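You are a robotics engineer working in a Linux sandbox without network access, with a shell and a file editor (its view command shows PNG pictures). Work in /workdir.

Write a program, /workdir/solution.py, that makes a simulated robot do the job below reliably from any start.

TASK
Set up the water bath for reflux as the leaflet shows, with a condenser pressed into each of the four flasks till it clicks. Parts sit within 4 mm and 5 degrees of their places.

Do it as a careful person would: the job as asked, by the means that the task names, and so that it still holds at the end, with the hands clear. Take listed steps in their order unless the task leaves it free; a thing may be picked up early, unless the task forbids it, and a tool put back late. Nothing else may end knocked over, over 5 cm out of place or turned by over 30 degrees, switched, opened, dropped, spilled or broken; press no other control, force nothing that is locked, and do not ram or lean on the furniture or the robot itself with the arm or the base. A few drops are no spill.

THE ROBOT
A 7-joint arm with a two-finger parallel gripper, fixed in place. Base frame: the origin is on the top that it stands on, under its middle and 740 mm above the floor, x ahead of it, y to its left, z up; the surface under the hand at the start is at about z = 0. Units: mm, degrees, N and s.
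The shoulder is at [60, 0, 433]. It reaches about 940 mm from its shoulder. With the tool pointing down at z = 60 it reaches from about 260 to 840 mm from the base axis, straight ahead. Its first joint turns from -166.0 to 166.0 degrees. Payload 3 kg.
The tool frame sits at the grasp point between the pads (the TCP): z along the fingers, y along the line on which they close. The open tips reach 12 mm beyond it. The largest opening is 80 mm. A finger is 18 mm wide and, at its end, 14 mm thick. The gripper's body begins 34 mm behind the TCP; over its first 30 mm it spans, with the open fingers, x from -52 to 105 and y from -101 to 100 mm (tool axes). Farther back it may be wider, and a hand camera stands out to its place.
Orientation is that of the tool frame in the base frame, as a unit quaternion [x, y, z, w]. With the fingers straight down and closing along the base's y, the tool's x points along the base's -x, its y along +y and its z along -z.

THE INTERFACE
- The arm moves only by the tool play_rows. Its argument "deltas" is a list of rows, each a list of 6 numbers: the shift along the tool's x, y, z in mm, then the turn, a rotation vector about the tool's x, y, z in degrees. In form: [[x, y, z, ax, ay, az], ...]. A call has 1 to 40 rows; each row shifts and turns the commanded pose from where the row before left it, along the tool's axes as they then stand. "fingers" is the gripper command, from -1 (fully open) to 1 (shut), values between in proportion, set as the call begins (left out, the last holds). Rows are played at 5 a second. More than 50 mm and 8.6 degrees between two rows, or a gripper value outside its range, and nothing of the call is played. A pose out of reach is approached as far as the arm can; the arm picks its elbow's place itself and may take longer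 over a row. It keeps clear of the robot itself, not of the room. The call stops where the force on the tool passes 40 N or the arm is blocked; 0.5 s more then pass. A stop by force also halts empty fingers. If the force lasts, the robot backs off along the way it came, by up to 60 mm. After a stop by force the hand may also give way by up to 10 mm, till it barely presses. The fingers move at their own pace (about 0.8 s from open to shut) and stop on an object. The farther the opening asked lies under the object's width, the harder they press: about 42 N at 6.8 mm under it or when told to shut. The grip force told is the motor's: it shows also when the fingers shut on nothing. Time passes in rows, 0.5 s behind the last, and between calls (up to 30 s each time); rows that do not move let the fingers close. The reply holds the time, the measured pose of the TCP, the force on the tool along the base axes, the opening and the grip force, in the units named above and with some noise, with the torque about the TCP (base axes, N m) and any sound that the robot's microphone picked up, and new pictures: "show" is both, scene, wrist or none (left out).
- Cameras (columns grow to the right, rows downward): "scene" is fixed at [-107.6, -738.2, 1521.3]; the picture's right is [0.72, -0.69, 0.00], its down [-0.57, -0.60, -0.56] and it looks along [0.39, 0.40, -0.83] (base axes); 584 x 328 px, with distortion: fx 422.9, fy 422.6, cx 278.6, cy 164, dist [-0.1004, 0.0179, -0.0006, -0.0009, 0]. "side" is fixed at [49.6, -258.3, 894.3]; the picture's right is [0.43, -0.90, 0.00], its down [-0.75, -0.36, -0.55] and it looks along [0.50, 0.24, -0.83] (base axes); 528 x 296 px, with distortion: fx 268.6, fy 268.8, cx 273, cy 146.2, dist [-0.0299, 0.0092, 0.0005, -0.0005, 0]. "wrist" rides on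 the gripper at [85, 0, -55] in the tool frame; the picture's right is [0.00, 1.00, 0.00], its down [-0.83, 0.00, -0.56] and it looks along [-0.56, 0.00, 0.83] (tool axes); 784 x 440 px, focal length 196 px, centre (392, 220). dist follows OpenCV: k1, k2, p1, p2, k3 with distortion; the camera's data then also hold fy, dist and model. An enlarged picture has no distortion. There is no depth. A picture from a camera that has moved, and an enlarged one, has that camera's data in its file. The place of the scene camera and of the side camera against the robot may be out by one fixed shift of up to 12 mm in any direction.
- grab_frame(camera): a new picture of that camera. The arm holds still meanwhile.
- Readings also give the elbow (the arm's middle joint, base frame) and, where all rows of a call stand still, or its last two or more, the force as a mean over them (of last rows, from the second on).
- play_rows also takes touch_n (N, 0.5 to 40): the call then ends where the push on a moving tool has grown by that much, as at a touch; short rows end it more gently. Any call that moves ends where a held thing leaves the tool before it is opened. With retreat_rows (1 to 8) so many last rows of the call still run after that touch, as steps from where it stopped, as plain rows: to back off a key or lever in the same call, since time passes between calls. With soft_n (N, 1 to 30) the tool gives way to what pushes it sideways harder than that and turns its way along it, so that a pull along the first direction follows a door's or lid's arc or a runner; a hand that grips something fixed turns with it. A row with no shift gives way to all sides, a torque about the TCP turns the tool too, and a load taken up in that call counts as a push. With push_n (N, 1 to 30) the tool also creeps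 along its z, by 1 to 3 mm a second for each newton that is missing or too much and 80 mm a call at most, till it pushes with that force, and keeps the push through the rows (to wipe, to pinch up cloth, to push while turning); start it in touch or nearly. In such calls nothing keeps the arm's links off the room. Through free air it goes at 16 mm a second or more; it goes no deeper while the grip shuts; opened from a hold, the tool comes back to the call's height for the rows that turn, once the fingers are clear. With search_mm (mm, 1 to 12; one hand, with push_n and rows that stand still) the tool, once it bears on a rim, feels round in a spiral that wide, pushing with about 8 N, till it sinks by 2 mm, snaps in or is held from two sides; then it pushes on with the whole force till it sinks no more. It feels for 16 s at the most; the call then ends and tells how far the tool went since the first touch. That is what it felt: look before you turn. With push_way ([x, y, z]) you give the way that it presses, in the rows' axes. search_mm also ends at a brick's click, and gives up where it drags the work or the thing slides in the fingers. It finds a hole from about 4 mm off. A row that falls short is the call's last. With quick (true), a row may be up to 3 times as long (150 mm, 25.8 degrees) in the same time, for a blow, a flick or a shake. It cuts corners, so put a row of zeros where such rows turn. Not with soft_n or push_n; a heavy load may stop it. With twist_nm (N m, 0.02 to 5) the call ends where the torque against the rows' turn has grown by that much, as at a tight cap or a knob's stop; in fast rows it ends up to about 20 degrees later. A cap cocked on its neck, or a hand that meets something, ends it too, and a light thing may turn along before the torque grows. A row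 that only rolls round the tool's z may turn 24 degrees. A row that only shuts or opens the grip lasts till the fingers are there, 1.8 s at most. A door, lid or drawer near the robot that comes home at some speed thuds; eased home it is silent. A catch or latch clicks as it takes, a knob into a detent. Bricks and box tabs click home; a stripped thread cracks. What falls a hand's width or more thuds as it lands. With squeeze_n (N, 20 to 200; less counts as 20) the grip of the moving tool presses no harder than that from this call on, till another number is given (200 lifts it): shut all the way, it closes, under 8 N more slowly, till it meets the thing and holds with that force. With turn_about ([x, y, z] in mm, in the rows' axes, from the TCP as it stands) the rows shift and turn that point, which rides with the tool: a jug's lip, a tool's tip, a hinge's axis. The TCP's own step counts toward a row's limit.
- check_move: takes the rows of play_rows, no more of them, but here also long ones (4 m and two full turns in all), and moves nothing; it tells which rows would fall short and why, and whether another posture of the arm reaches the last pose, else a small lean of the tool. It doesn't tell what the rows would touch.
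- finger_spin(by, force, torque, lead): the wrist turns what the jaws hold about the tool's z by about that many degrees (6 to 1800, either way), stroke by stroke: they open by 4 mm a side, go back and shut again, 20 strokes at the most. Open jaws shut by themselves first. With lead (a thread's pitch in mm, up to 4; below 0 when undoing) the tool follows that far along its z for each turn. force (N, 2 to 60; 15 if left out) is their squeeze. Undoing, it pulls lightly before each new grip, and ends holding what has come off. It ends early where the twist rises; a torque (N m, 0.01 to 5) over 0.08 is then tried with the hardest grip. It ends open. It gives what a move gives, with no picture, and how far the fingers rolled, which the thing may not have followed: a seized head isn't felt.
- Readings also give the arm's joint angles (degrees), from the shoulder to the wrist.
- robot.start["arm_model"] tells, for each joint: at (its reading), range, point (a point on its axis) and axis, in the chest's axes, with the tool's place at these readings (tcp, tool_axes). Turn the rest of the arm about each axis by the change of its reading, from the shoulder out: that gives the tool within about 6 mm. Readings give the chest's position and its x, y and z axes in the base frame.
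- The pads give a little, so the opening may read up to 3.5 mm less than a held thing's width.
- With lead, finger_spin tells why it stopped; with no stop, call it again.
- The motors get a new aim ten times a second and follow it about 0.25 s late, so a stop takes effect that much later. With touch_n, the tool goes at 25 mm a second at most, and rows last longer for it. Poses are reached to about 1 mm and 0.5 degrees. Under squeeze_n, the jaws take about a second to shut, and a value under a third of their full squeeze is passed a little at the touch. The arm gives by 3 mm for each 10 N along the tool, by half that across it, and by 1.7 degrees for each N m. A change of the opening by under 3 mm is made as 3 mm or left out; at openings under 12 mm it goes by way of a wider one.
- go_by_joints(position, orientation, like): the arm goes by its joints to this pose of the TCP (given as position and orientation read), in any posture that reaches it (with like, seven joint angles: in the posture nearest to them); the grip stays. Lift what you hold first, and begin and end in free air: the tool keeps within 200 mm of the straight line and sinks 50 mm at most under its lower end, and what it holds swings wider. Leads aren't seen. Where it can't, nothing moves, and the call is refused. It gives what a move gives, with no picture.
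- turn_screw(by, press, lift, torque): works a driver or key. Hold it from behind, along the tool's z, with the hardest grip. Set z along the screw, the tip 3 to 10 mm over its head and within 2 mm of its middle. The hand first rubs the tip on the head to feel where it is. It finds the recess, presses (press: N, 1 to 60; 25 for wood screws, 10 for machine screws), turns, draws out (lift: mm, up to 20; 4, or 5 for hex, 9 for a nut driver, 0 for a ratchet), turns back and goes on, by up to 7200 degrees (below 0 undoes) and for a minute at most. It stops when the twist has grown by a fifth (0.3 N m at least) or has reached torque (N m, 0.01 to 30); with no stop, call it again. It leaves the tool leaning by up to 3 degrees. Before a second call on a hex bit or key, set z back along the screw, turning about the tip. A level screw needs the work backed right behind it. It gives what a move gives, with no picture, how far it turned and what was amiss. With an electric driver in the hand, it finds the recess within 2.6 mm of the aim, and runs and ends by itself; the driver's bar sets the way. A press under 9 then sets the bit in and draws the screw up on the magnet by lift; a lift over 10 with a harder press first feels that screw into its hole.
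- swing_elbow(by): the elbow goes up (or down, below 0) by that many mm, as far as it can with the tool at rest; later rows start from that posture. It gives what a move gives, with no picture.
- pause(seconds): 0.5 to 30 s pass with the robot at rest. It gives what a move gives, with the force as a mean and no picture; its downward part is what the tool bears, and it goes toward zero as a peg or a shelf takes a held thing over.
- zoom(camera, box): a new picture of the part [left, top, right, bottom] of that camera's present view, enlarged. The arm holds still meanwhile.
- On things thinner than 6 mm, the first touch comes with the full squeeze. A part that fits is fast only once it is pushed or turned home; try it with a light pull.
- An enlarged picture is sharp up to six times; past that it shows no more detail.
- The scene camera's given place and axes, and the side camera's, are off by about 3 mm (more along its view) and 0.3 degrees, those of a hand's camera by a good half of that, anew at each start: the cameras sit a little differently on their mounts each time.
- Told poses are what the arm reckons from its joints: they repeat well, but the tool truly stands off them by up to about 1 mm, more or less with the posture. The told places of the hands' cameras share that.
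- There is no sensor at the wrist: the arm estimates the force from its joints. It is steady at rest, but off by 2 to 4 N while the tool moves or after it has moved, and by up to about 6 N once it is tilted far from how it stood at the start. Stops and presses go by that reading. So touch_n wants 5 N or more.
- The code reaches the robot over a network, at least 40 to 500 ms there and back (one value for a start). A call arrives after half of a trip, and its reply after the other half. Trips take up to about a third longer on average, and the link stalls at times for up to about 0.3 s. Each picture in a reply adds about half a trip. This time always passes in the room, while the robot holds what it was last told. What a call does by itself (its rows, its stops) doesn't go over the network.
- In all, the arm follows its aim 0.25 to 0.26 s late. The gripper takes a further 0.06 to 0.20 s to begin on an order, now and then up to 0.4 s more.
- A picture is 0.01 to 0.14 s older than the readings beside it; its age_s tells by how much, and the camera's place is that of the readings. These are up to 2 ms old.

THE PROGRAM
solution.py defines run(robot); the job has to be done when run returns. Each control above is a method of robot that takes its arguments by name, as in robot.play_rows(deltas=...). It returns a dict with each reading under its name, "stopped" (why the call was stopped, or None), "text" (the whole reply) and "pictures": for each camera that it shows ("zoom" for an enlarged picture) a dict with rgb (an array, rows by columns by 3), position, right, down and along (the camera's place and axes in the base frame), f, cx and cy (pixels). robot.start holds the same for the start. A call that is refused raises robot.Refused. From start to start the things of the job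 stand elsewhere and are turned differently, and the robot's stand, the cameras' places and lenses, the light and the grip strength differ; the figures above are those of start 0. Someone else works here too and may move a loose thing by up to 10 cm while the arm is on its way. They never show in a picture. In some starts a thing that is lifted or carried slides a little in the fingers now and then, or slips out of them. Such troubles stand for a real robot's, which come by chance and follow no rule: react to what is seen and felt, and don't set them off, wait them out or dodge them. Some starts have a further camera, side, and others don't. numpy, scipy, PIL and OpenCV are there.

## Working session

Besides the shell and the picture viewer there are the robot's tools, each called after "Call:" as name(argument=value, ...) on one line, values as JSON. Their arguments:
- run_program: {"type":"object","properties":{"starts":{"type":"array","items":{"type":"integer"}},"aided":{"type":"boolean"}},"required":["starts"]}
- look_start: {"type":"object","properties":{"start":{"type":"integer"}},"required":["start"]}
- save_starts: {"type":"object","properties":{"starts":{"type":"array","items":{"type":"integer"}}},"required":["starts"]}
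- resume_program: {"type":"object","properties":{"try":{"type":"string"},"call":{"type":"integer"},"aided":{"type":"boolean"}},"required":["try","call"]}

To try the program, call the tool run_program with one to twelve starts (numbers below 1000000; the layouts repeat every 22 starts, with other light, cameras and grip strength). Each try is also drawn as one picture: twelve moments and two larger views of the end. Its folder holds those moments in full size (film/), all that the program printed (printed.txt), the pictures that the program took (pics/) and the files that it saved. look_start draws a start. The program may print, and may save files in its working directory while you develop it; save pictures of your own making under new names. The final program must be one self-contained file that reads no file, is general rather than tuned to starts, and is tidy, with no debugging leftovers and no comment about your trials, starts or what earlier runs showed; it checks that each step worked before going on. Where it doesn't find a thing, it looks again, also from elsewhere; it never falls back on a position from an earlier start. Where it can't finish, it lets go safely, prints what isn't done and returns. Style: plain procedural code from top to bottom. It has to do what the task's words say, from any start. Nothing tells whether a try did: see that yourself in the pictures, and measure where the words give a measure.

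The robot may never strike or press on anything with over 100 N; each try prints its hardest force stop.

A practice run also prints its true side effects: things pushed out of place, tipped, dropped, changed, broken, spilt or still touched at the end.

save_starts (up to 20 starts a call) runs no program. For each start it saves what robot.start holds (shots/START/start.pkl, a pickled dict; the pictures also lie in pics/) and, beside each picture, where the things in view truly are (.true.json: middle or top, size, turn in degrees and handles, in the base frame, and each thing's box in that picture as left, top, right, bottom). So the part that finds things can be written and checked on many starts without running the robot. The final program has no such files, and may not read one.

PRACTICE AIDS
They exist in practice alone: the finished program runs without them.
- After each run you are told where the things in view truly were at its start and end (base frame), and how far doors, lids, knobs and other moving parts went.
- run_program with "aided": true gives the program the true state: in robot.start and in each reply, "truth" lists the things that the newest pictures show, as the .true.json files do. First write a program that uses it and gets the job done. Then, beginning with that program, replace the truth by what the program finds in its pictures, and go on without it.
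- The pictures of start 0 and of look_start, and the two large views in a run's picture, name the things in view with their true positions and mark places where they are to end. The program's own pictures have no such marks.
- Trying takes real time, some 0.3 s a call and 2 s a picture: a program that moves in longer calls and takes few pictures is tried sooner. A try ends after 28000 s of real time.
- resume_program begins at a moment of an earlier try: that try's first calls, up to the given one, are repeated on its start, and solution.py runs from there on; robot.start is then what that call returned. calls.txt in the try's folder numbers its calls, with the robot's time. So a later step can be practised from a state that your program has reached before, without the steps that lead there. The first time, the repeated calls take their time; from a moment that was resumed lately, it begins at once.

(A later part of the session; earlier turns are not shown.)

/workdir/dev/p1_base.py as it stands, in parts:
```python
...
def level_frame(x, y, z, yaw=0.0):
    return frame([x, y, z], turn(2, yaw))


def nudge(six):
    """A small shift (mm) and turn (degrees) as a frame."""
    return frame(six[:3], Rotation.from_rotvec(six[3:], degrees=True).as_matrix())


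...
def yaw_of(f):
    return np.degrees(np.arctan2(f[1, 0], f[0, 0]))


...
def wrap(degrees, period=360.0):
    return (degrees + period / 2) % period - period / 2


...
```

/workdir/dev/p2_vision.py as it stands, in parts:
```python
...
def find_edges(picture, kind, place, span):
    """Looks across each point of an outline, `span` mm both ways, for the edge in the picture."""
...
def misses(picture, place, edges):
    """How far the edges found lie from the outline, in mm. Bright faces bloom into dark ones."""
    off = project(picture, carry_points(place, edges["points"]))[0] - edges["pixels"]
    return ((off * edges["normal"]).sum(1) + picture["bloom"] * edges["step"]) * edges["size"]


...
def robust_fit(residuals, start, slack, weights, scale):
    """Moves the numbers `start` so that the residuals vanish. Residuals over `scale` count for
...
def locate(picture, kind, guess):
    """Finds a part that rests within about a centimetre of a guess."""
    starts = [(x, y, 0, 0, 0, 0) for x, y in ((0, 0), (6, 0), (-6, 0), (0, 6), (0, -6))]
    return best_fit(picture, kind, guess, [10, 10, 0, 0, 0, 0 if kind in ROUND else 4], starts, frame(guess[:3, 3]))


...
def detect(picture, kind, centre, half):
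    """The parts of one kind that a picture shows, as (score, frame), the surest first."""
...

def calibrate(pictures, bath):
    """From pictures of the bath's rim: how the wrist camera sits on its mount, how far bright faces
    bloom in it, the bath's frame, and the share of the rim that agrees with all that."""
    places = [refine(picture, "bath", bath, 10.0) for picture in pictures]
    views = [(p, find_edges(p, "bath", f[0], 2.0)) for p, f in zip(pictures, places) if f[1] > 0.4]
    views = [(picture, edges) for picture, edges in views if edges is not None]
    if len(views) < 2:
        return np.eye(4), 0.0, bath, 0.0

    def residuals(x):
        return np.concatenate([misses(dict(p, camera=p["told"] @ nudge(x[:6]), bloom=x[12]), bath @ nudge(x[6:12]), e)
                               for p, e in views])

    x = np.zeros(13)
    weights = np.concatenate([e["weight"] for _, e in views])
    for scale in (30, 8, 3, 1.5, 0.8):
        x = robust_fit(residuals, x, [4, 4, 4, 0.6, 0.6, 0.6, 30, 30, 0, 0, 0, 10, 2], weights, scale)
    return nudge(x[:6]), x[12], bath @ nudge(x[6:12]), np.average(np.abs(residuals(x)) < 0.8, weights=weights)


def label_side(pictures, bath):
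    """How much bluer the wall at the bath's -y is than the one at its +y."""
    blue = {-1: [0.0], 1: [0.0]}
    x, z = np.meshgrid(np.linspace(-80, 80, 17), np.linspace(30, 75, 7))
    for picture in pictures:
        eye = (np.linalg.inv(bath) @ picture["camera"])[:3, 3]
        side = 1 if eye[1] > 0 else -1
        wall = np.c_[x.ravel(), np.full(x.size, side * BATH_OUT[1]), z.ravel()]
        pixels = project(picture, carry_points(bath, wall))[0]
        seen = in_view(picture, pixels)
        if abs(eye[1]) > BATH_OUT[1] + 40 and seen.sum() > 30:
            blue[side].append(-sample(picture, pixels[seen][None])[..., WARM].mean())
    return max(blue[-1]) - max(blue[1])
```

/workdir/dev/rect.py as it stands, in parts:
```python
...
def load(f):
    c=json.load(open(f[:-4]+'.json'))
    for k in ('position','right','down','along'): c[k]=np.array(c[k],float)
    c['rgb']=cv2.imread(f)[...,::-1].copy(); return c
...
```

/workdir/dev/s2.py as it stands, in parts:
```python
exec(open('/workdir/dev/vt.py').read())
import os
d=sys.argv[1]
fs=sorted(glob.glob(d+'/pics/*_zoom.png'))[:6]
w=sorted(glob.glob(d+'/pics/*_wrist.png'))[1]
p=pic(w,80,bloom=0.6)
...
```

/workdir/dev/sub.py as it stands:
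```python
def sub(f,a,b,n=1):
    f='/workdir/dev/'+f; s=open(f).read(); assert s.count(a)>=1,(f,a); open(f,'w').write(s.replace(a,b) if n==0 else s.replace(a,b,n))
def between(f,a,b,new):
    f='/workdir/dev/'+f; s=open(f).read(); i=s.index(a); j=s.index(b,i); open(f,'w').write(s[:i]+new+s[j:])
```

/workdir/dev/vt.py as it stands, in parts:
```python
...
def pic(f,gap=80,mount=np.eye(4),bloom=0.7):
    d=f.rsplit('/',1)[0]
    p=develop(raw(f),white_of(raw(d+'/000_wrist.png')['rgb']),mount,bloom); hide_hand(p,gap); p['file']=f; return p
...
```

View /tmp/m.png

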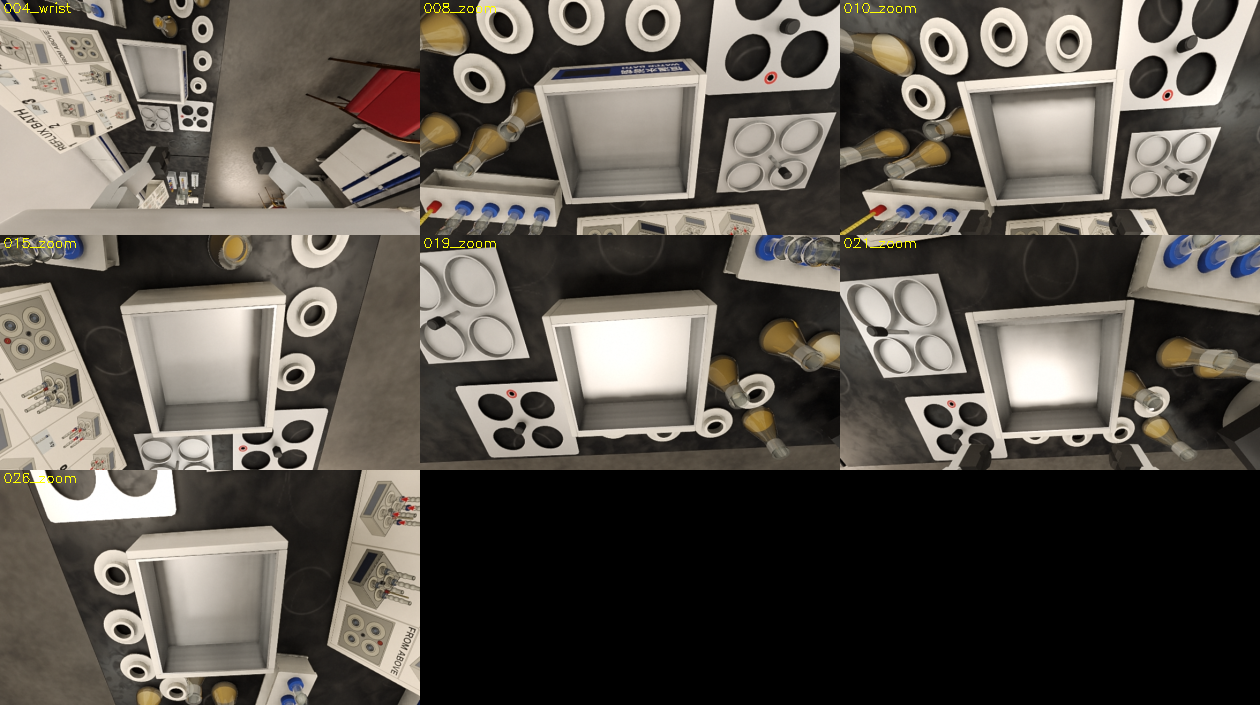

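```bash
cd /workdir; export OMP_NUM_THREADS=1; cp dev/p2_vision.py /tmp/p2_old.py; python3 - <<'E'
import sys; sys.path.insert(0,'dev')
from sub import sub, between
between('p2_vision.py','def calibrate(','def label_side(','''def calibrate(pictures, bath):
    """From pictures of the bath's rim: how the wrist camera sits on its mount, how far bright faces
    bloom in it, the bath's frame, and the share of the rim that agrees with all that."""
    def mounted(picture, x):
        return dict(picture, camera=picture["told"] @ nudge(x[:6]), bloom=x[12])

    def residuals(x):
        return np.concatenate([misses(mounted(p, x), bath @ nudge(x[6:12]), edges) for p, edges in views])

    x = np.r_[np.zeros(12), 0.6]
    places = [locate(picture, "bath", bath)[0] for picture in pictures]
    for span, scales in ((2.0, (30, 8, 3)), (5.0, (5, 3)), (3.0, (3, 1.5)), (2.0, (1.5, 0.8))):
        views = [(p, find_edges(mounted(p, x), "bath", place, span)) for p, place in zip(pictures, places)]
        views = [(picture, edges) for picture, edges in views if edges is not None]
        if len(views) < 2:
            return np.eye(4), 0.0, bath, 0.0
        weights = np.concatenate([edges["weight"] for _, edges in views])
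        for scale in scales:
            x = robust_fit(residuals, x, [4, 4, 4, 0.6, 0.6, 0.6, 30, 30, 0, 0, 0, 10, 2], weights, scale)
        places = [bath @ nudge(x[6:12])] * len(pictures)
    return nudge(x[:6]), x[12], places[0], np.mean((np.abs(residuals(x)) < 0.8) * weights)


''')
E
cat > dev/s3.py <<'E'
exec(open('/workdir/dev/vt.py').read())
new=calibrate
s=open('/tmp/p2_old.py').read(); exec(s[s.index('def calibrate('):s.index('def label_side(')]); old=calibrate
BATH={1:(304,417,45),18:(304,417,45),4:(510,-119,0),20:(510,-119,0),14:(510,-19,0),15:(510,131,0),11:(170,-540,90),13:(170,-540,90),17:(290,-474,135)}
ds=[d for d in sorted(glob.glob('/workdir/runs/0*_start*')) if d.split('/')[-1][:3] in ('016','019','023','025','028','033','039','048','051')]
out=[]
for d in ds[int(sys.argv[1])::2]:
    n=int(d.split('start')[1])%22; b=BATH.get(n,(510,80,0))
    fs=sorted(glob.glob(d+'/pics/*_zoom.png'))[:6]; w=[f for f in sorted(glob.glob(d+'/pics/*_wrist.png')) if f<fs[0]][-1]
    p=pic(w,80,bloom=0.6); f=detect(p,'bath',np.array([b[0],b[1],0.]),400)
    if not f: print(d[-12:],'none'); continue
    pics=[pic(g,80,bloom=0.6) for g in fs]
    o=old(pics,f[0][1]); r=sorted((new(pics,f[0][1]@level_frame(0,0,0,y)) for y in (0,90)),key=lambda r:-r[3])
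    e=lambda r:[r[2][0,3]-b[0],r[2][1,3]-b[1],wrap(yaw_of(r[2])-b[2],180)]
    out.append((d[-12:],n,f[0][0],e(o),o[3],e(r[0]),r[0][3],r[1][3],o[0][:3,3],r[0][0][:3,3],label_side(pics,r[0][2]),e(r[1])))
pickle.dump(out,open('/tmp/s3_%s.pkl'%sys.argv[1],'wb'))
E
time (python3 dev/s3.py 0 & python3 dev/s3.py 1; wait); cat > dev/s4.py <<'E'
import pickle,numpy as np
np.set_printoptions(precision=2,suppress=True,linewidth=200)
R=sum((pickle.load(open('/tmp/s3_%d.pkl'%i,'rb')) for i in (0,1)),[])
print(len(R),'detect score min',np.sort([r[2] for r in R])[:8])
for name,i in (('old',3),('new',5)):
    E=np.array([r[i] for r in R]); ok=np.abs(E[:,2])<10
    g=np.array([r[1] not in (1,18,4,20,14,15,11,13,17) for r in R])&ok
    print(name,'wrong',(~ok).sum(),'mean',E[g].mean(0),'sd',E[g].std(0),'max',np.abs(E[ok]).max(0))
print('agree',np.percentile([r[6] for r in R],[0,5,50,100]),'other',np.percentile([r[7] for r in R],[0,50,95,100]),'margin',np.sort([r[6]-r[7] for r in R])[:5],'blue',np.sort([abs(r[10]) for r in R])[:4])
for r in R:
    if np.abs(np.subtract(r[3],r[5])).max()>0.5 or np.abs(r[8]-r[9]).max()>0.8: print(r[0],np.array(r[3]),round(r[4],2),np.array(r[5]),round(r[6],2),r[8],r[9])
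E
python3 dev/s4.py
```

```text
100 detect score min [0.55 0.66 0.67 0.67 0.7  0.71 0.71 0.74]
old wrong 1 mean [-0.1  -0.03 -0.05] sd [0.76 0.74 0.14] max [1.99 2.75 0.62]
new wrong 0 mean [-0.09 -0.03 -0.05] sd [0.75 0.73 0.14] max [2.33 2.75 0.59]
agree [0.68 0.81 0.92 0.96] other [0.22 0.37 0.51 0.52] margin [0.28 0.32 0.37 0.38 0.4 ] blue [0.05 0.06 0.06 0.06]
033_start120 [-1.67  0.83 -0.13] 0.94 [-1.25  0.76 -0.26] 0.86 [ 0.98 -0.6   3.23] [ 1.17 -1.47  3.2 ]
/023_start74 [-1.26  0.01  0.06] 0.93 [-1.18  0.14 -0.18] 0.91 [-1.08  0.81  2.72] [-0.26  1.16  2.94]
/051_start39 [ 8.95  1.47 89.82] 0.81 [-2.33  1.64  0.11] 0.81 [-1.87  0.82  5.17] [-1.78  2.57  5.36]
real	1m30.424s
user	2m56.025s
sys	0m0.709s
```

```bash
cd /workdir; ls; wc -l dev/p*.py dev/log.py dev/final_v4.py; cat dev/p1_base.py
```

```text
__pycache__
dev
dev_old1
dev_old2
dev_old3
dev_old4
dev_old5
dev_old6
dev_old7
dev_old8
log.txt
pics
runs
shots
solution.py
start0
summary.txt
v
   112 dev/p1_base.py
   467 dev/p2_vision.py
   186 dev/p3_arm.py
   353 dev/p3b_plan.py
   134 dev/p4_move.py
   120 dev/p5_stock.py
   524 dev/p6_job.py
   164 dev/log.py
  1870 dev/final_v4.py
  3930 total
"""Sets up the water bath for reflux in the leaflet's order: rack, four flasks, cover,
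four rings and the thermometer, four condensers.

Each part is found in the wrist camera's pictures by its outline, taken on a way planned round
the other things, measured in the hand, lowered till it touches and checked once it is let go.
A flask that has fallen over is stood up again, if need be after pushing it into the open.

Units are mm, degrees and N. Frames are 4 x 4 matrices. The frame of a part lies under its
middle. A pose of the hand is (x, y, z, yaw, tilt), and its jaws always close level.
"""
import cv2
import numpy as np
from scipy.spatial.transform import Rotation

# ---------------------------------------------------------------- the parts

RIM = 104.0                                  # height of the bath's rim
BATH_OUT = (111.3, 103.4)                    # half sizes of the rim
BATH_IN = (98.2, 90.2)
SEATS = [(44.0, 44.0), (-44.0, 44.0), (44.0, -44.0), (-44.0, -44.0)]
PORT = (0.0, 76.0)                           # the thermometer's hole in the cover
# What the holder holds: the kind, its place along the holder and the height of its foot.
SLOTS = [("condenser", x, 36.0) for x in (-105.0, -55.0, -5.0, 45.0)] + [("thermometer", 100.0, 10.0)]

# Solids: (x, y, half length or radius, half width or None for a cylinder, foot, top).
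SOLIDS = {
    "bath": [(104.5, 0, 6.5, 103, 0, RIM), (-104.5, 0, 6.5, 103, 0, RIM),
             (0, 96.5, 111, 6.5, 0, RIM), (0, -96.5, 111, 6.5, 0, RIM)],
    "leaflet": [(0, 335 + 8 * k, 330, 100 - 8 * k, 0, 33 * k + 33) for k in range(8)],
    "rack": [(0, 0, 96, 88, 0, 12), (0, 0, 8, None, 12, 72)],
    "cover": [(0, 0, 107, 99, 0, 9), (0, 0, 10, None, 9, 36)],
    "flask": [(0, 0, 32, None, 0, 28), (0, 0, 27, None, 28, 50), (0, 0, 21, None, 50, 70),
              (0, 0, 15.5, None, 70, 110)],
    "ring": [(0, 0, 39, None, 0, 8), (0, 0, 22, None, 8, 23)],
    "holder": [(0, 0, 130, 40, 0, 62)],
    "condenser": [(0, 0, 11, None, 0, 26), (0, 0, 15, None, 26, 38), (0, 0, 12, None, 38, 142),
                  (0, 0, 10, None, 142, 176)],
    "thermometer": [(0, 0, 9, None, 52, 72), (0, 0, 4.5, None, 0, 181)],
}
TOPPLE = 99.0                                # a flask on its side has turned this far from upright
FALLEN = ("neck", "belly")                   # a flask on its side goes by the part that it is taken by
SOLIDS.update(dict.fromkeys(FALLEN, SOLIDS["flask"]))

# ---------------------------------------------------------------- frames

UPRIGHT = np.diag([-1.0, 1.0, -1.0])


def turn(axis, degrees):
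    """The rotation matrices about x (0), y (1) or z (2) for one angle or an array of them."""
    a = np.radians(np.asarray(degrees, float))
    i, j = (axis + 1) % 3, (axis + 2) % 3
    out = np.zeros(a.shape + (3, 3))
    out[..., axis, axis] = 1
    out[..., i, i] = out[..., j, j] = np.cos(a)
    out[..., j, i] = np.sin(a)
    out[..., i, j] = -np.sin(a)
    return out


def frame(position, rotation=np.eye(3)):
    position = np.asarray(position, float)
    out = np.zeros(position.shape[:-1] + (4, 4))
    out[..., :3, :3] = rotation
    out[..., :3, 3] = position
    out[..., 3, 3] = 1
    return out


def level_frame(x, y, z, yaw=0.0):
    return frame([x, y, z], turn(2, yaw))


def nudge(six):
    """A small shift (mm) and turn (degrees) as a frame."""
    return frame(six[:3], Rotation.from_rotvec(six[3:], degrees=True).as_matrix())


def carry_points(frames, points):
    """Points given in a frame, or in each of an array of frames, as they lie in the base frame."""
    return np.asarray(points, float) @ np.swapaxes(frames[..., :3, :3], -1, -2) + frames[..., None, :3, 3]


def yaw_of(f):
    return np.degrees(np.arctan2(f[1, 0], f[0, 0]))


def lean_of(f):
    return np.degrees(np.arccos(min(1.0, abs(f[2, 2]))))


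def wrap(degrees, period=360.0):
    return (degrees + period / 2) % period - period / 2


def heading(degrees):
    a = np.radians(degrees)
    return np.stack([np.cos(a), np.sin(a), 0 * a], -1)


def lying(place):
    """The frame of a flask that lies on its side, with its mouth towards the y of a level frame."""
    return place @ frame([0, -10, 32], turn(0, -TOPPLE))


def tool_frame(pose):
    """With no tilt the fingers point down and the camera looks towards `yaw`; a tilt above
    zero swings the fingers that way too."""
    pose = np.asarray(pose, float)
    return frame(pose[..., :3], turn(2, pose[..., 3]) @ turn(1, -pose[..., 4]) @ UPRIGHT)
```

```bash
cd /workdir; cat dev/p2_vision.py
```

```text
# ---------------------------------------------------------------- pictures

GREY, WARM, RED = 0, 1, 2                    # brightness, amber against blue, red against green
CAMERA_IN_TOOL = frame([85, 0, -55], np.array([[0, 1, 0], [-0.8269, 0, -0.5624], [-0.5624, 0, 0.8269]]).T)


def white_of(rgb):
    """The colour that white has in a camera, from a wide picture of the room."""
    pixels = rgb[::3, ::3].reshape(-1, 3).astype(float)
    pixels = pixels[(pixels.min(1) > 25) & (pixels.max(1) < 250)]
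    grey = pixels.mean(1, keepdims=True)
    return np.median(pixels / grey, 0) * np.percentile(grey, 95)


def develop(raw, white, mount=np.eye(4), bloom=0.7):
    """A picture with its colours split into channels and its camera as a frame."""
    r, g, b = (raw["rgb"] / white).astype(np.float32).transpose(2, 0, 1)
    axes = Rotation.from_matrix(np.array([raw["right"], raw["down"], raw["along"]]).T).as_matrix()
    told = frame(raw["position"], axes)
    return {"layers": cv2.merge([(r + g + b) / 3, (r + g) / 2 - b, r - g]), "told": told, "camera": told @ mount,
            "f": raw["f"], "fy": raw.get("fy", raw["f"]), "centre": np.array([raw["cx"], raw["cy"]]) - 0.5,
            "dist": raw.get("dist"), "bloom": bloom, "solids": [], "hidden": np.zeros(r.shape, np.uint8)}


def project(picture, points):
    """The pixels of points given in the base frame, and their depths."""
    local = (points - picture["camera"][:3, 3]) @ picture["camera"][:3, :3]
    depth = np.maximum(local[:, 2], 1e-3)
    u, v = local[:, 0] / depth, local[:, 1] / depth
    if picture["dist"] is not None:
        k1, k2, p1, p2, k3 = picture["dist"]
        r2 = np.minimum(u * u + v * v, 3.0)
        gain = 1 + r2 * (k1 + r2 * (k2 + r2 * k3))
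        u, v = u * gain + 2 * p1 * u * v + p2 * (r2 + 2 * u * u), v * gain + p1 * (r2 + 2 * v * v) + 2 * p2 * u * v
    return np.c_[picture["f"] * u, picture["fy"] * v] + picture["centre"], depth


def in_view(picture, pixels, border=3):
    """Which pixels lie in the picture and are not covered by the hand."""
    h, w = picture["hidden"].shape
    inside = (pixels >= border).all(1) & (pixels[:, 0] < w - border) & (pixels[:, 1] < h - border)
    whole = np.where(inside[:, None], pixels, 0).astype(int)
    return inside & (picture["hidden"][whole[:, 1], whole[:, 0]] == 0)


def in_sight(picture, points):
    """Which points none of the picture's solids hide."""
    rays = picture["camera"][:3, 3] - points
    length = np.linalg.norm(rays, axis=1)[:, None]
    steps = np.minimum(np.geomspace(4, 300, 50) / length, 1)
    return clearance(points[:, None] + steps[..., None] * rays[:, None], picture["solids"], enough=1.0) > -0.5


def sample(picture, pixels):
    """The three channels at a two-dimensional array of pixels."""
    pixels = np.clip(pixels, -10, 4000).astype(np.float32)
    return cv2.remap(picture["layers"], pixels[..., 0], pixels[..., 1], cv2.INTER_LINEAR,
                     borderMode=cv2.BORDER_REPLICATE)


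def box_corners(x0, x1, y0, y1, z0, z1):
    return np.array([(x, y, z) for x in (x0, x1) for y in (y0, y1) for z in (z0, z1)], float)


def hide_hand(picture, gap):
    """Marks what the hand's own body and fingers cover in a picture of the wrist camera."""
    tool = picture["camera"] @ np.linalg.inv(CAMERA_IN_TOOL)
    blocks = [box_corners(-22, 22, -110, 110, -60, -33)]
    for side in (-1, 1):
        a = gap / 2 - 1.5
        blocks.append(box_corners(-10, 10, side * a, side * (a + 18), -9, 14))
        blocks.append(np.r_[box_corners(-11, 11, side * (a + 5), side * (a + 20), -9, -8),
                            box_corners(-12, 12, side * a, side * (a + 30), -40, -24)])
    for corners in blocks:
        pixels = project(picture, carry_points(tool, corners))[0]
        cv2.fillConvexPoly(picture["hidden"], cv2.convexHull(np.clip(pixels, -2e4, 2e4).astype(np.int32)), 1)


# ---------------------------------------------------------------- outlines of the parts
# An outline is a table with one row for each point of an edge: the point (3), the way the edge
# runs (3), the way across it (3), the channel that shows it, and whether that channel falls (1)
# or rises (-1) across it, or may do either (0).

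def edge_rows(points, along, across, channel, sense):
    n = len(points)
    return np.c_[points, np.broadcast_to(along, (n, 3)), np.broadcast_to(across, (n, 3)),
                 np.full(n, channel), np.full(n, sense)]


def circle(eye, x, y, z, radius, channel, sense, part="all", count=40):
    """A level circle: all of it, or the part of it that is near to the eye or far from it."""
    out = heading(np.arange(count) * 360.0 / count)
    points = np.array([x, y, z]) + radius * out
    faces = ((eye - points) * out).sum(1) > 0
    keep = {"all": faces | ~faces, "near": faces, "far": ~faces}[part]
    return edge_rows(points, np.cross([0, 0, 1], out), out, channel, sense)[keep]


def line(start, end, across, channel, sense, count=20):
    start, end = np.array(start, float), np.array(end, float)
    along = (end - start) / np.linalg.norm(end - start)
    return edge_rows(np.linspace(start, end, count), along, across, channel, sense)


def rectangle(half, z, channel, sense, corner=8, count=20):
    x, y = half
    rows = []
    for s in (-1, 1):
        rows.append(line((s * x, corner - y, z), (s * x, y - corner, z), (s, 0, 0), channel, sense, count))
        rows.append(line((corner - x, s * y, z), (x - corner, s * y, z), (0, s, 0), channel, sense, count))
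    return np.vstack(rows)


def flanks(eye, low, high, channel, sense, count=10):
    """The two sides of a cone or tube between two (radius, height) pairs, as the eye sees them."""
    slope = (high[0] - low[0]) / (high[1] - low[1])
    cosine = (low[0] + slope * (eye[2] - low[1])) / max(np.hypot(eye[0], eye[1]), 1e-6)
    rows = [np.zeros((0, 11))]
    if abs(cosine) < 0.9:
        for s in (-1, 1):
            out = heading(np.degrees(np.arctan2(eye[1], eye[0]) + s * np.arccos(cosine)))
            start, end = low[0] * out + [0, 0, low[1]], high[0] * out + [0, 0, high[1]]
            rows.append(line(start, end, out, channel, sense, count))
    return np.vstack(rows)


def collar(eye, radius, foot, top, channel, sense, count=40):
    """The outline of a short solid cylinder seen from above."""
    return [circle(eye, 0, 0, top, radius, channel, sense, "far"),
            flanks(eye, (radius, foot), (radius, top), channel, sense, 4),
            circle(eye, 0, 0, foot, radius, channel, sense, "near", count)]


def band_edge(eye, z, radius, channel, way, part):
    """The edge of a band round the axis, seen from the side. Its channel falls upwards (1) or downwards (-1)."""
    rows = circle(eye, 0, 0, z, radius, channel, 1, part, 24)
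    rows[:, 6:9] = 0, 0, way
    return rows


def rounded(eye, rows, radius):
    """The outline of a rounded edge whose core runs along the given rows."""
    out = np.cross(rows[:, 3:6], eye - rows[:, :3])
    out *= (np.sign((out * rows[:, 6:9]).sum(1)) / np.linalg.norm(out, axis=1))[:, None]
    return np.c_[rows[:, :3] + radius * out, rows[:, 3:]]


def facing(eye, rows):
    return rows[((eye - rows[:, :3]) * rows[:, 6:9]).sum(1) > 0]


def outline(kind, eye):
    """The edges that a part shows to an eye, both in the part's frame."""
    if kind == "bath":
        rows = [rectangle(BATH_OUT, RIM, GREY, 1), rectangle(BATH_IN, RIM, GREY, -1)]
    elif kind == "rack":
        rows = [rectangle((95.3, 87.3), 2.3, GREY, 1)]
        for x, y in SEATS:
            rows += [circle(eye, x, y, 12.3, 37.3, GREY, 1, count=20),
                     circle(eye, x, y, 12.3, 35.4, GREY, -1, count=20)]
    elif kind == "cover":
        rows = [rectangle((106.5, 98.7), 8.4, GREY, 1, 12, 12), circle(eye, *PORT, 8.8, 10.1, RED, 1, count=16)]
        rows += [circle(eye, x, y, 8.2, 35.2, GREY, -1, count=28) for x, y in SEATS]
    elif kind == "holder":
        rows = [rectangle((130, 40), 62, GREY, 1), facing(eye, rectangle((130, 40), 1, GREY, 1, count=10))]
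    elif kind == "ring" and np.linalg.norm(eye) < 250:
        rows = [circle(eye, 0, 0, 8.1, 39.6, GREY, 0), circle(eye, 0, 0, 5.2, 39.6, GREY, 0, "near"),
                circle(eye, 0, 0, 21.9, 21.8, GREY, 0), circle(eye, 0, 0, 21.9, 16.8, GREY, 0)]
    elif kind == "ring":
        rows = [circle(eye, 0, 0, 8.3, 39.5, GREY, 1), circle(eye, 0, 0, 22.1, 21.8, GREY, 1, "near"),
                circle(eye, 0, 0, 22.1, 16.8, GREY, -1)]
    elif kind == "flask":
        rows = [rounded(eye, circle(eye, 0, 0, 6.2, 26.1, GREY, 0, "near"), 4.9),
                circle(eye, 0, 0, 17.6, 28, WARM, 1, "far", 16),
                circle(eye, 0, 0, 83.6, 13.9, GREY, 1, "near"),
                flanks(eye, (13.9, 88), (13.9, 103), GREY, 1, 6),
                circle(eye, 0, 0, 106.1, 15.3, GREY, 0, "near", 24),
                circle(eye, 0, 0, 109.2, 15.3, GREY, 0, "far", 24),
                circle(eye, 0, 0, 109.2, 11.5, GREY, 0, count=24)]
    elif kind in FALLEN:
        rows = [band_edge(eye, 2.5, 28.6, WARM, -1, "far" if eye[2] < 2.5 else "near"),
                band_edge(eye, 17, 28, WARM, 1, "near"),
                flanks(eye, (27.5, 24), (13.8, 66), GREY, 1),
                band_edge(eye, 83.6, 13.9, GREY, -1, "near"),
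                flanks(eye, (13.9, 85), (13.9, 103), GREY, 1, 8),
                band_edge(eye, 105, 13.9, GREY, 1, "far" if eye[2] > 105 else "near")]
    elif kind == "condenser":
        rows = [*collar(eye, 14.5, 27.6, 39.8, WARM, -1),
                circle(eye, 0, 0, 176, 9.75, GREY, 1, count=20),
                circle(eye, 0, 0, 176, 7.75, GREY, -1, count=20)]
    elif kind == "thermometer":
        rows = [*collar(eye, 8.8, 51.5, 69.2, RED, 1, 16),
                flanks(eye, (3.45, 75), (3.45, 172), WARM, 1, 14),
                circle(eye, 0, 0, 69.2, 3.45, RED, -1, "near", 32),
                circle(eye, 0, 0, 180.3, 1.9, WARM, 1, "far", 72 if eye[2] > 195 else 4)]
    return np.vstack(rows)


# ---------------------------------------------------------------- fitting outlines to pictures

def find_edges(picture, kind, place, span):
    """Looks across each point of an outline, `span` mm both ways, for the edge in the picture."""
    rows = outline(kind, (np.linalg.inv(place) @ picture["camera"])[:3, 3])
    pixels, depth = project(picture, carry_points(place, rows[:, :3]))
    seen = in_view(picture, pixels) & in_sight(picture, carry_points(place, rows[:, :3]))
    if seen.sum() < 8:
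        return None
    rows, pixels, size = rows[seen], pixels[seen], depth[seen] / picture["f"]
    along = project(picture, carry_points(place, rows[:, :3] + 0.2 * rows[:, 3:6]))[0] - pixels
    across = project(picture, carry_points(place, rows[:, :3] + 0.2 * rows[:, 6:9]))[0] - pixels
    along /= np.linalg.norm(along, axis=1, keepdims=True) + 1e-9
    normal = along[:, ::-1] * [1, -1]
    normal *= np.where((normal * across).sum(1) < 0, -1, 1)[:, None]
    reach = np.maximum(span / size, 2.5)
    step = np.maximum(reach / 10, 0.7)
    offsets = step[:, None] * np.arange(-13, 14)
    track = pixels[:, None] + offsets[..., None] * normal[:, None]
    each = np.arange(len(rows))
    profile = sum(sample(picture, track + s * along[:, None]) for s in (-1.5, 0, 1.5)) / 3
    profile = profile[each, :, rows[:, 9].astype(int)]
    signed = (profile[:, :-4] + profile[:, 1:-3] * 2 - profile[:, 3:-1] * 2 - profile[:, 4:]) / 3
    fall = np.where(rows[:, 10:] == 0, np.abs(signed), signed * rows[:, 10:])
    offsets = offsets[:, 3:-3]
    peaks = np.where((fall[:, 1:-1] >= fall[:, :-2]) & (fall[:, 1:-1] >= fall[:, 2:]), fall[:, 1:-1], 0)
    best = (np.sqrt(np.maximum(peaks, 0)) * np.exp(-(offsets / reach[:, None]) ** 2)).argmax(1)
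    a, b, c = fall[each, best], fall[each, best + 1], fall[each, best + 2]
    shift = offsets[each, best] + step * np.clip(0.5 * (c - a) / np.maximum(2 * b - a - c, 1e-6), -1, 1)
    return {"points": rows[:, :3], "normal": normal, "pixels": pixels + shift[:, None] * normal, "size": size,
            "weight": np.clip((peaks[each, best] - 0.015) / 0.06, 0, 1), "shown": seen.mean(),
            "step": np.clip(signed[each, best + 1] / 0.3, -1, 1) * (rows[:, 9] == GREY)}


def misses(picture, place, edges):
    """How far the edges found lie from the outline, in mm. Bright faces bloom into dark ones."""
    off = project(picture, carry_points(place, edges["points"]))[0] - edges["pixels"]
    return ((off * edges["normal"]).sum(1) + picture["bloom"] * edges["step"]) * edges["size"]


def agreement(picture, place, edges):
    """For each edge found, how well it bears the outline out."""
    return (np.abs(misses(picture, place, edges)) < np.maximum(0.8, 1.1 * edges["size"])) * edges["weight"]


def robust_fit(residuals, start, slack, weights, scale):
    """Moves the numbers `start` so that the residuals vanish. Residuals over `scale` count for
    nothing, and `slack` says how far each number may be expected to lie from zero."""
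    x = np.array(start, float)
    free = np.flatnonzero(slack)
    for _ in range(3):
        r = residuals(x)
        slopes = np.array([(residuals(x + 0.05 * np.eye(len(x))[i]) - r) / 0.05 for i in free]).T
        w = weights * np.maximum(1 - (r / scale) ** 2, 0) ** 2
        stiff = 1 / np.asarray(slack, float)[free] ** 2
        curvature = slopes.T @ (slopes * w[:, None]) + np.diag(stiff)
        x[free] -= np.linalg.solve(curvature, slopes.T @ (w * r) + stiff * x[free])
    return x


def fit(picture, kind, guess, slack, span, about=None, start=np.zeros(6)):
    """Fits a part to a picture by shifts and turns in the axes of the frame `about`, beginning
    with `start`. Returns its frame, the share of the edges in view that agree, and the share in view."""
    about = guess if about is None else about
    begun = nudge(start) @ np.linalg.inv(about) @ guess

    def placed(x):
        return about @ nudge(x) @ begun

    x = np.zeros(6)
    for width in np.geomspace(span, 1.2, 5):
        edges = find_edges(picture, kind, placed(x), width)
        if edges is None:
            return guess, 0.0, 0.0
        x = robust_fit(lambda v: misses(picture, placed(v), edges), x, slack, edges["weight"],
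                       np.maximum(1.2 * width, 2.5 * edges["size"]))
    return placed(x), agreement(picture, placed(x), edges).mean(), edges["shown"]


def best_fit(picture, kind, guess, slack, starts, about=None):
    """The best of the fits from several starts. Of two that are about as good, the one nearer the guess wins."""
    best, merit = None, -np.inf
    for start in starts:
        found = fit(picture, kind, guess, slack, 4.5, about, np.array(start, float))
        worth = found[1] - min(0.004 * np.abs(start).sum(), 0.06)
        if worth > merit:
            best, merit = found, worth
        if merit > 0.9:
            break
    return best


def refine(picture, kind, guess, span=8.0):
    """Fits a part that rests at a known height."""
    return fit(picture, kind, guess, [15, 15, 0, 0, 0, 0 if kind in ROUND else 6], span, frame(guess[:3, 3]))


def locate(picture, kind, guess):
    """Finds a part that rests within about a centimetre of a guess."""
    starts = [(x, y, 0, 0, 0, 0) for x, y in ((0, 0), (6, 0), (-6, 0), (0, 6), (0, -6))]
    return best_fit(picture, kind, guess, [10, 10, 0, 0, 0, 0 if kind in ROUND else 4], starts, frame(guess[:3, 3]))


def plainest(*fits):
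    """The first of some fits that agrees about as well as the best of them. A fit gains nothing
    by putting edges out of sight that the first one finds."""
    _, first, whole = fits[0]
    merits = [score - first * max(1 - shown / max(whole, 0.01), 0) for _, score, shown in fits]
    return next(found for found, merit in zip(fits, merits) if merit > max(merits) - 0.1)


def locate_leaning(picture, kind, guess):
    """Finds a part near a guess that may also lean, or stand higher."""
    starts = [(0, 0, z, x, y, 0) for z in (0, 4) for x, y in ((0, 0), (4, 0), (-4, 0), (0, 4), (0, -4))]
    return plainest(locate(picture, kind, guess),
                    best_fit(picture, kind, guess, [5, 5, 5, 4, 4, 0 if kind in ROUND else 4], starts))


def locate_held(picture, kind, guess, jaws):
    """Finds a part in the hand. It may have swung about the jaws' line, the y axis of `jaws`,
    or slid down, or both."""
    spin = 0 if kind in ROUND else 4
    yaws = sorted({0, spin, -spin}, key=abs)
    swings = (0, 5, -5, 11, -11, 18, -18) + ((25, -25, 32, -32) if kind == "condenser" else ())
    fits = [fit(picture, kind, guess, [1, 0.5, 0.3, 0.1, 0.2, spin], 3, jaws)]
    for slack, slides, turns in (([1, 0.5, 0.3, 0.1, 3, spin], [0], swings),
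                                 ([3, 1, 3, 0, 0, spin], [0, -5, -10, -15, -20, -25, -30, 5], [0]),
                                 ([3, 1, 3, 1, 3, spin], [-6, -13], swings)):
        starts = [(0, 0, slide, 0, swing, yaw) for swing in turns for slide in slides for yaw in yaws]
        fits.append(best_fit(picture, kind, guess, slack, starts, jaws))
    return plainest(*fits)


# ---------------------------------------------------------------- searching a picture

ROUND = ("flask", "ring", "condenser", "thermometer")
# For each kind: the height of its foot where it waits, the height at which it is searched for,
# the channel, the grid's pitch, and the share of its outline that has to agree.
SEARCH = {"bath": (0, RIM, GREY, 4, 0.55), "rack": (0, 6, GREY, 4, 0.5), "cover": (0, 9, GREY, 4, 0.55),
          "holder": (0, 62, GREY, 4, 0.7), "ring": (0, 8, GREY, 3, 0.55), "flask": (0, 18, WARM, 3, 0.58),
          "condenser": (36, 68, WARM, 2, 0.4), "thermometer": (10, 72, RED, 2, 0.4)}


def pattern(kind):
    """The points of a part's pattern from above, and the ways in which its channel falls there."""
    radii = {"flask": 29, "condenser": 15, "thermometer": 9, "ring": 39}
    if kind in radii:
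        out = heading(np.arange(0, 360, 7.5))[:, :2]
        return radii[kind] * out, -out if kind == "condenser" else out
    rows = outline(kind, np.array([0, 0, 1e5]))
    rows = rows[(rows[:, 9] == GREY) & ((rows[:, 2] < 10) | (kind != "rack"))]
    return rows[:, :2], rows[:, 6:8] * rows[:, 10:]


def sweep(picture, kind, centre, half, count):
    """The likeliest frames of a kind of part within `half` mm of a point."""
    foot, height, channel, pitch, _ = SEARCH[kind]
    points, falls = pattern(kind)
    k = int(np.hypot(*points.T).max() / pitch) + 2
    ticks = np.arange(-int(half / pitch) - k, int(half / pitch) + k + 1) * pitch
    x, y = np.meshgrid(centre[0] + ticks, centre[1] + ticks)
    pixels = project(picture, np.c_[x.ravel(), y.ravel(), np.full(x.size, height)])[0]
    plan = cv2.GaussianBlur(sample(picture, pixels.reshape(x.shape + (2,)))[..., channel].copy(), (0, 0), 1.0)
    slope = -np.stack(np.gradient(plan)[::-1], -1) * in_view(picture, pixels).reshape(x.shape + (1,))
    slope = (slope / (np.linalg.norm(slope, axis=-1, keepdims=True) + 0.03)).astype(np.float32)
    yaws = [0.0] if kind in ROUND else np.arange(0, 180, 4.0)
    scores = []
    for yaw in yaws:
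        spin = turn(2, yaw)[:2, :2]
        cells = np.rint(points @ spin.T / pitch).astype(int) + k
        kernel = np.zeros((2 * k + 1, 2 * k + 1, 2), np.float32)
        np.add.at(kernel, (cells[:, 1], cells[:, 0]), falls @ spin.T / len(points))
        scores.append(cv2.matchTemplate(slope, kernel, cv2.TM_CCORR))
    best, which = np.max(scores, 0), np.argmax(scores, 0)
    found = []
    for _ in range(count):
        row, column = np.unravel_index(best.argmax(), best.shape)
        if best[row, column] < 0.15:
            break
        found.append(level_frame(x[row + k, column + k], y[row + k, column + k], foot, yaws[which[row, column]]))
        cv2.circle(best, (int(column), int(row)), int(min(k, 30 / pitch)), 0, -1)
    return found


def slot_colours(picture, holder):
    """How strongly each slot of the holder shows the colour of its part's collar."""
    colours = []
    for kind, x, _ in SLOTS:
        radius, height, channel, sense = (12, 74, WARM, -1) if kind == "condenser" else (6, 78, RED, 1)
        points = carry_points(holder, radius * heading(np.arange(0, 360, 15.0)) + [x, 0, height])
        colours.append(sense * sample(picture, project(picture, points)[0][None])[..., channel].mean())
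    return np.array(colours)


def detect(picture, kind, centre, half):
    """The parts of one kind that a picture shows, as (score, frame), the surest first."""
    found = []
    for guess in sweep(picture, kind, centre, half, 8):
        turns = {"rack": (0, 90), "bath": (0, 90), "cover": (0, 90, 180, 270)}.get(kind, (0,))
        fits = [refine(picture, kind, guess @ level_frame(0, 0, 0, yaw)) for yaw in turns]
        place, score, shown = max(fits, key=lambda f: f[1])
        if 0.25 < score < 0.9:
            place, score, shown = locate(picture, kind, place)
        if kind == "holder":
            place = max((place, place @ level_frame(0, 0, 0, 180)), key=lambda end: slot_colours(picture, end).sum())
            score *= slot_colours(picture, place).max() > 0.1
        if score > SEARCH[kind][4] and shown > 0.8:
            found.append((score, place))
    kept = []
    for score, place in sorted(found, key=lambda f: -f[0]):
        if all(np.linalg.norm(place[:2, 3] - other[:2, 3]) > 1.5 * SOLIDS[kind][0][2] for _, other in kept):
            kept.append((score, place))
    return kept


def detect_fallen(picture, centre, half):
    """The fits of a flask on its side at the most amber spots near a point, the surest first."""
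    ticks = np.arange(-half, half, 3.0)
    x, y = np.meshgrid(centre[0] + ticks, centre[1] + ticks)
    pixels = project(picture, np.c_[x.ravel(), y.ravel(), np.full(x.size, 32)])[0]
    amber = sample(picture, pixels.reshape(x.shape + (2,)))[..., WARM] * in_view(picture, pixels).reshape(x.shape)
    amber = cv2.GaussianBlur(amber, (0, 0), 4)
    peaks = np.flatnonzero(amber == cv2.dilate(amber, np.ones((15, 15))))
    found = []
    for i in peaks[np.argsort(-amber.flat[peaks])][:9]:
        guesses = [lying(level_frame(x.flat[i], y.flat[i], 0, yaw)) for yaw in range(0, 360, 10)]
        place = max((refine(picture, "neck", guess, 10) for guess in guesses), key=lambda f: f[1] * f[2])[0]
        found.append(locate(picture, "neck", place))
    return sorted(found, key=lambda f: -f[1] * f[2])


def calibrate(pictures, bath):
    """From pictures of the bath's rim: how the wrist camera sits on its mount, how far bright faces
    bloom in it, the bath's frame, and the share of the rim that agrees with all that."""
    def mounted(picture, x):
        return dict(picture, camera=picture["told"] @ nudge(x[:6]), bloom=x[12])

    def residuals(x):
        return np.concatenate([misses(mounted(p, x), bath @ nudge(x[6:12]), edges) for p, edges in views])

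    x = np.r_[np.zeros(12), 0.6]
    places = [locate(picture, "bath", bath)[0] for picture in pictures]
    for span, scales in ((2.0, (30, 8, 3)), (5.0, (5, 3)), (3.0, (3, 1.5)), (2.0, (1.5, 0.8))):
        views = [(p, find_edges(mounted(p, x), "bath", place, span)) for p, place in zip(pictures, places)]
        views = [(picture, edges) for picture, edges in views if edges is not None]
        if len(views) < 2:
            return np.eye(4), 0.0, bath, 0.0
        weights = np.concatenate([edges["weight"] for _, edges in views])
        for scale in scales:
            x = robust_fit(residuals, x, [4, 4, 4, 0.6, 0.6, 0.6, 30, 30, 0, 0, 0, 10, 2], weights, scale)
        places = [bath @ nudge(x[6:12])] * len(pictures)
    return nudge(x[:6]), x[12], places[0], np.mean((np.abs(residuals(x)) < 0.8) * weights)


def label_side(pictures, bath):
    """How much bluer the wall at the bath's -y is than the one at its +y."""
    blue = {-1: [0.0], 1: [0.0]}
    x, z = np.meshgrid(np.linspace(-80, 80, 17), np.linspace(30, 75, 7))
    for picture in pictures:
        eye = (np.linalg.inv(bath) @ picture["camera"])[:3, 3]
        side = 1 if eye[1] > 0 else -1
        wall = np.c_[x.ravel(), np.full(x.size, side * BATH_OUT[1]), z.ravel()]
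        pixels = project(picture, carry_points(bath, wall))[0]
        seen = in_view(picture, pixels)
        if abs(eye[1]) > BATH_OUT[1] + 40 and seen.sum() > 30:
            blue[side].append(-sample(picture, pixels[seen][None])[..., WARM].mean())
    return max(blue[-1]) - max(blue[1])
```

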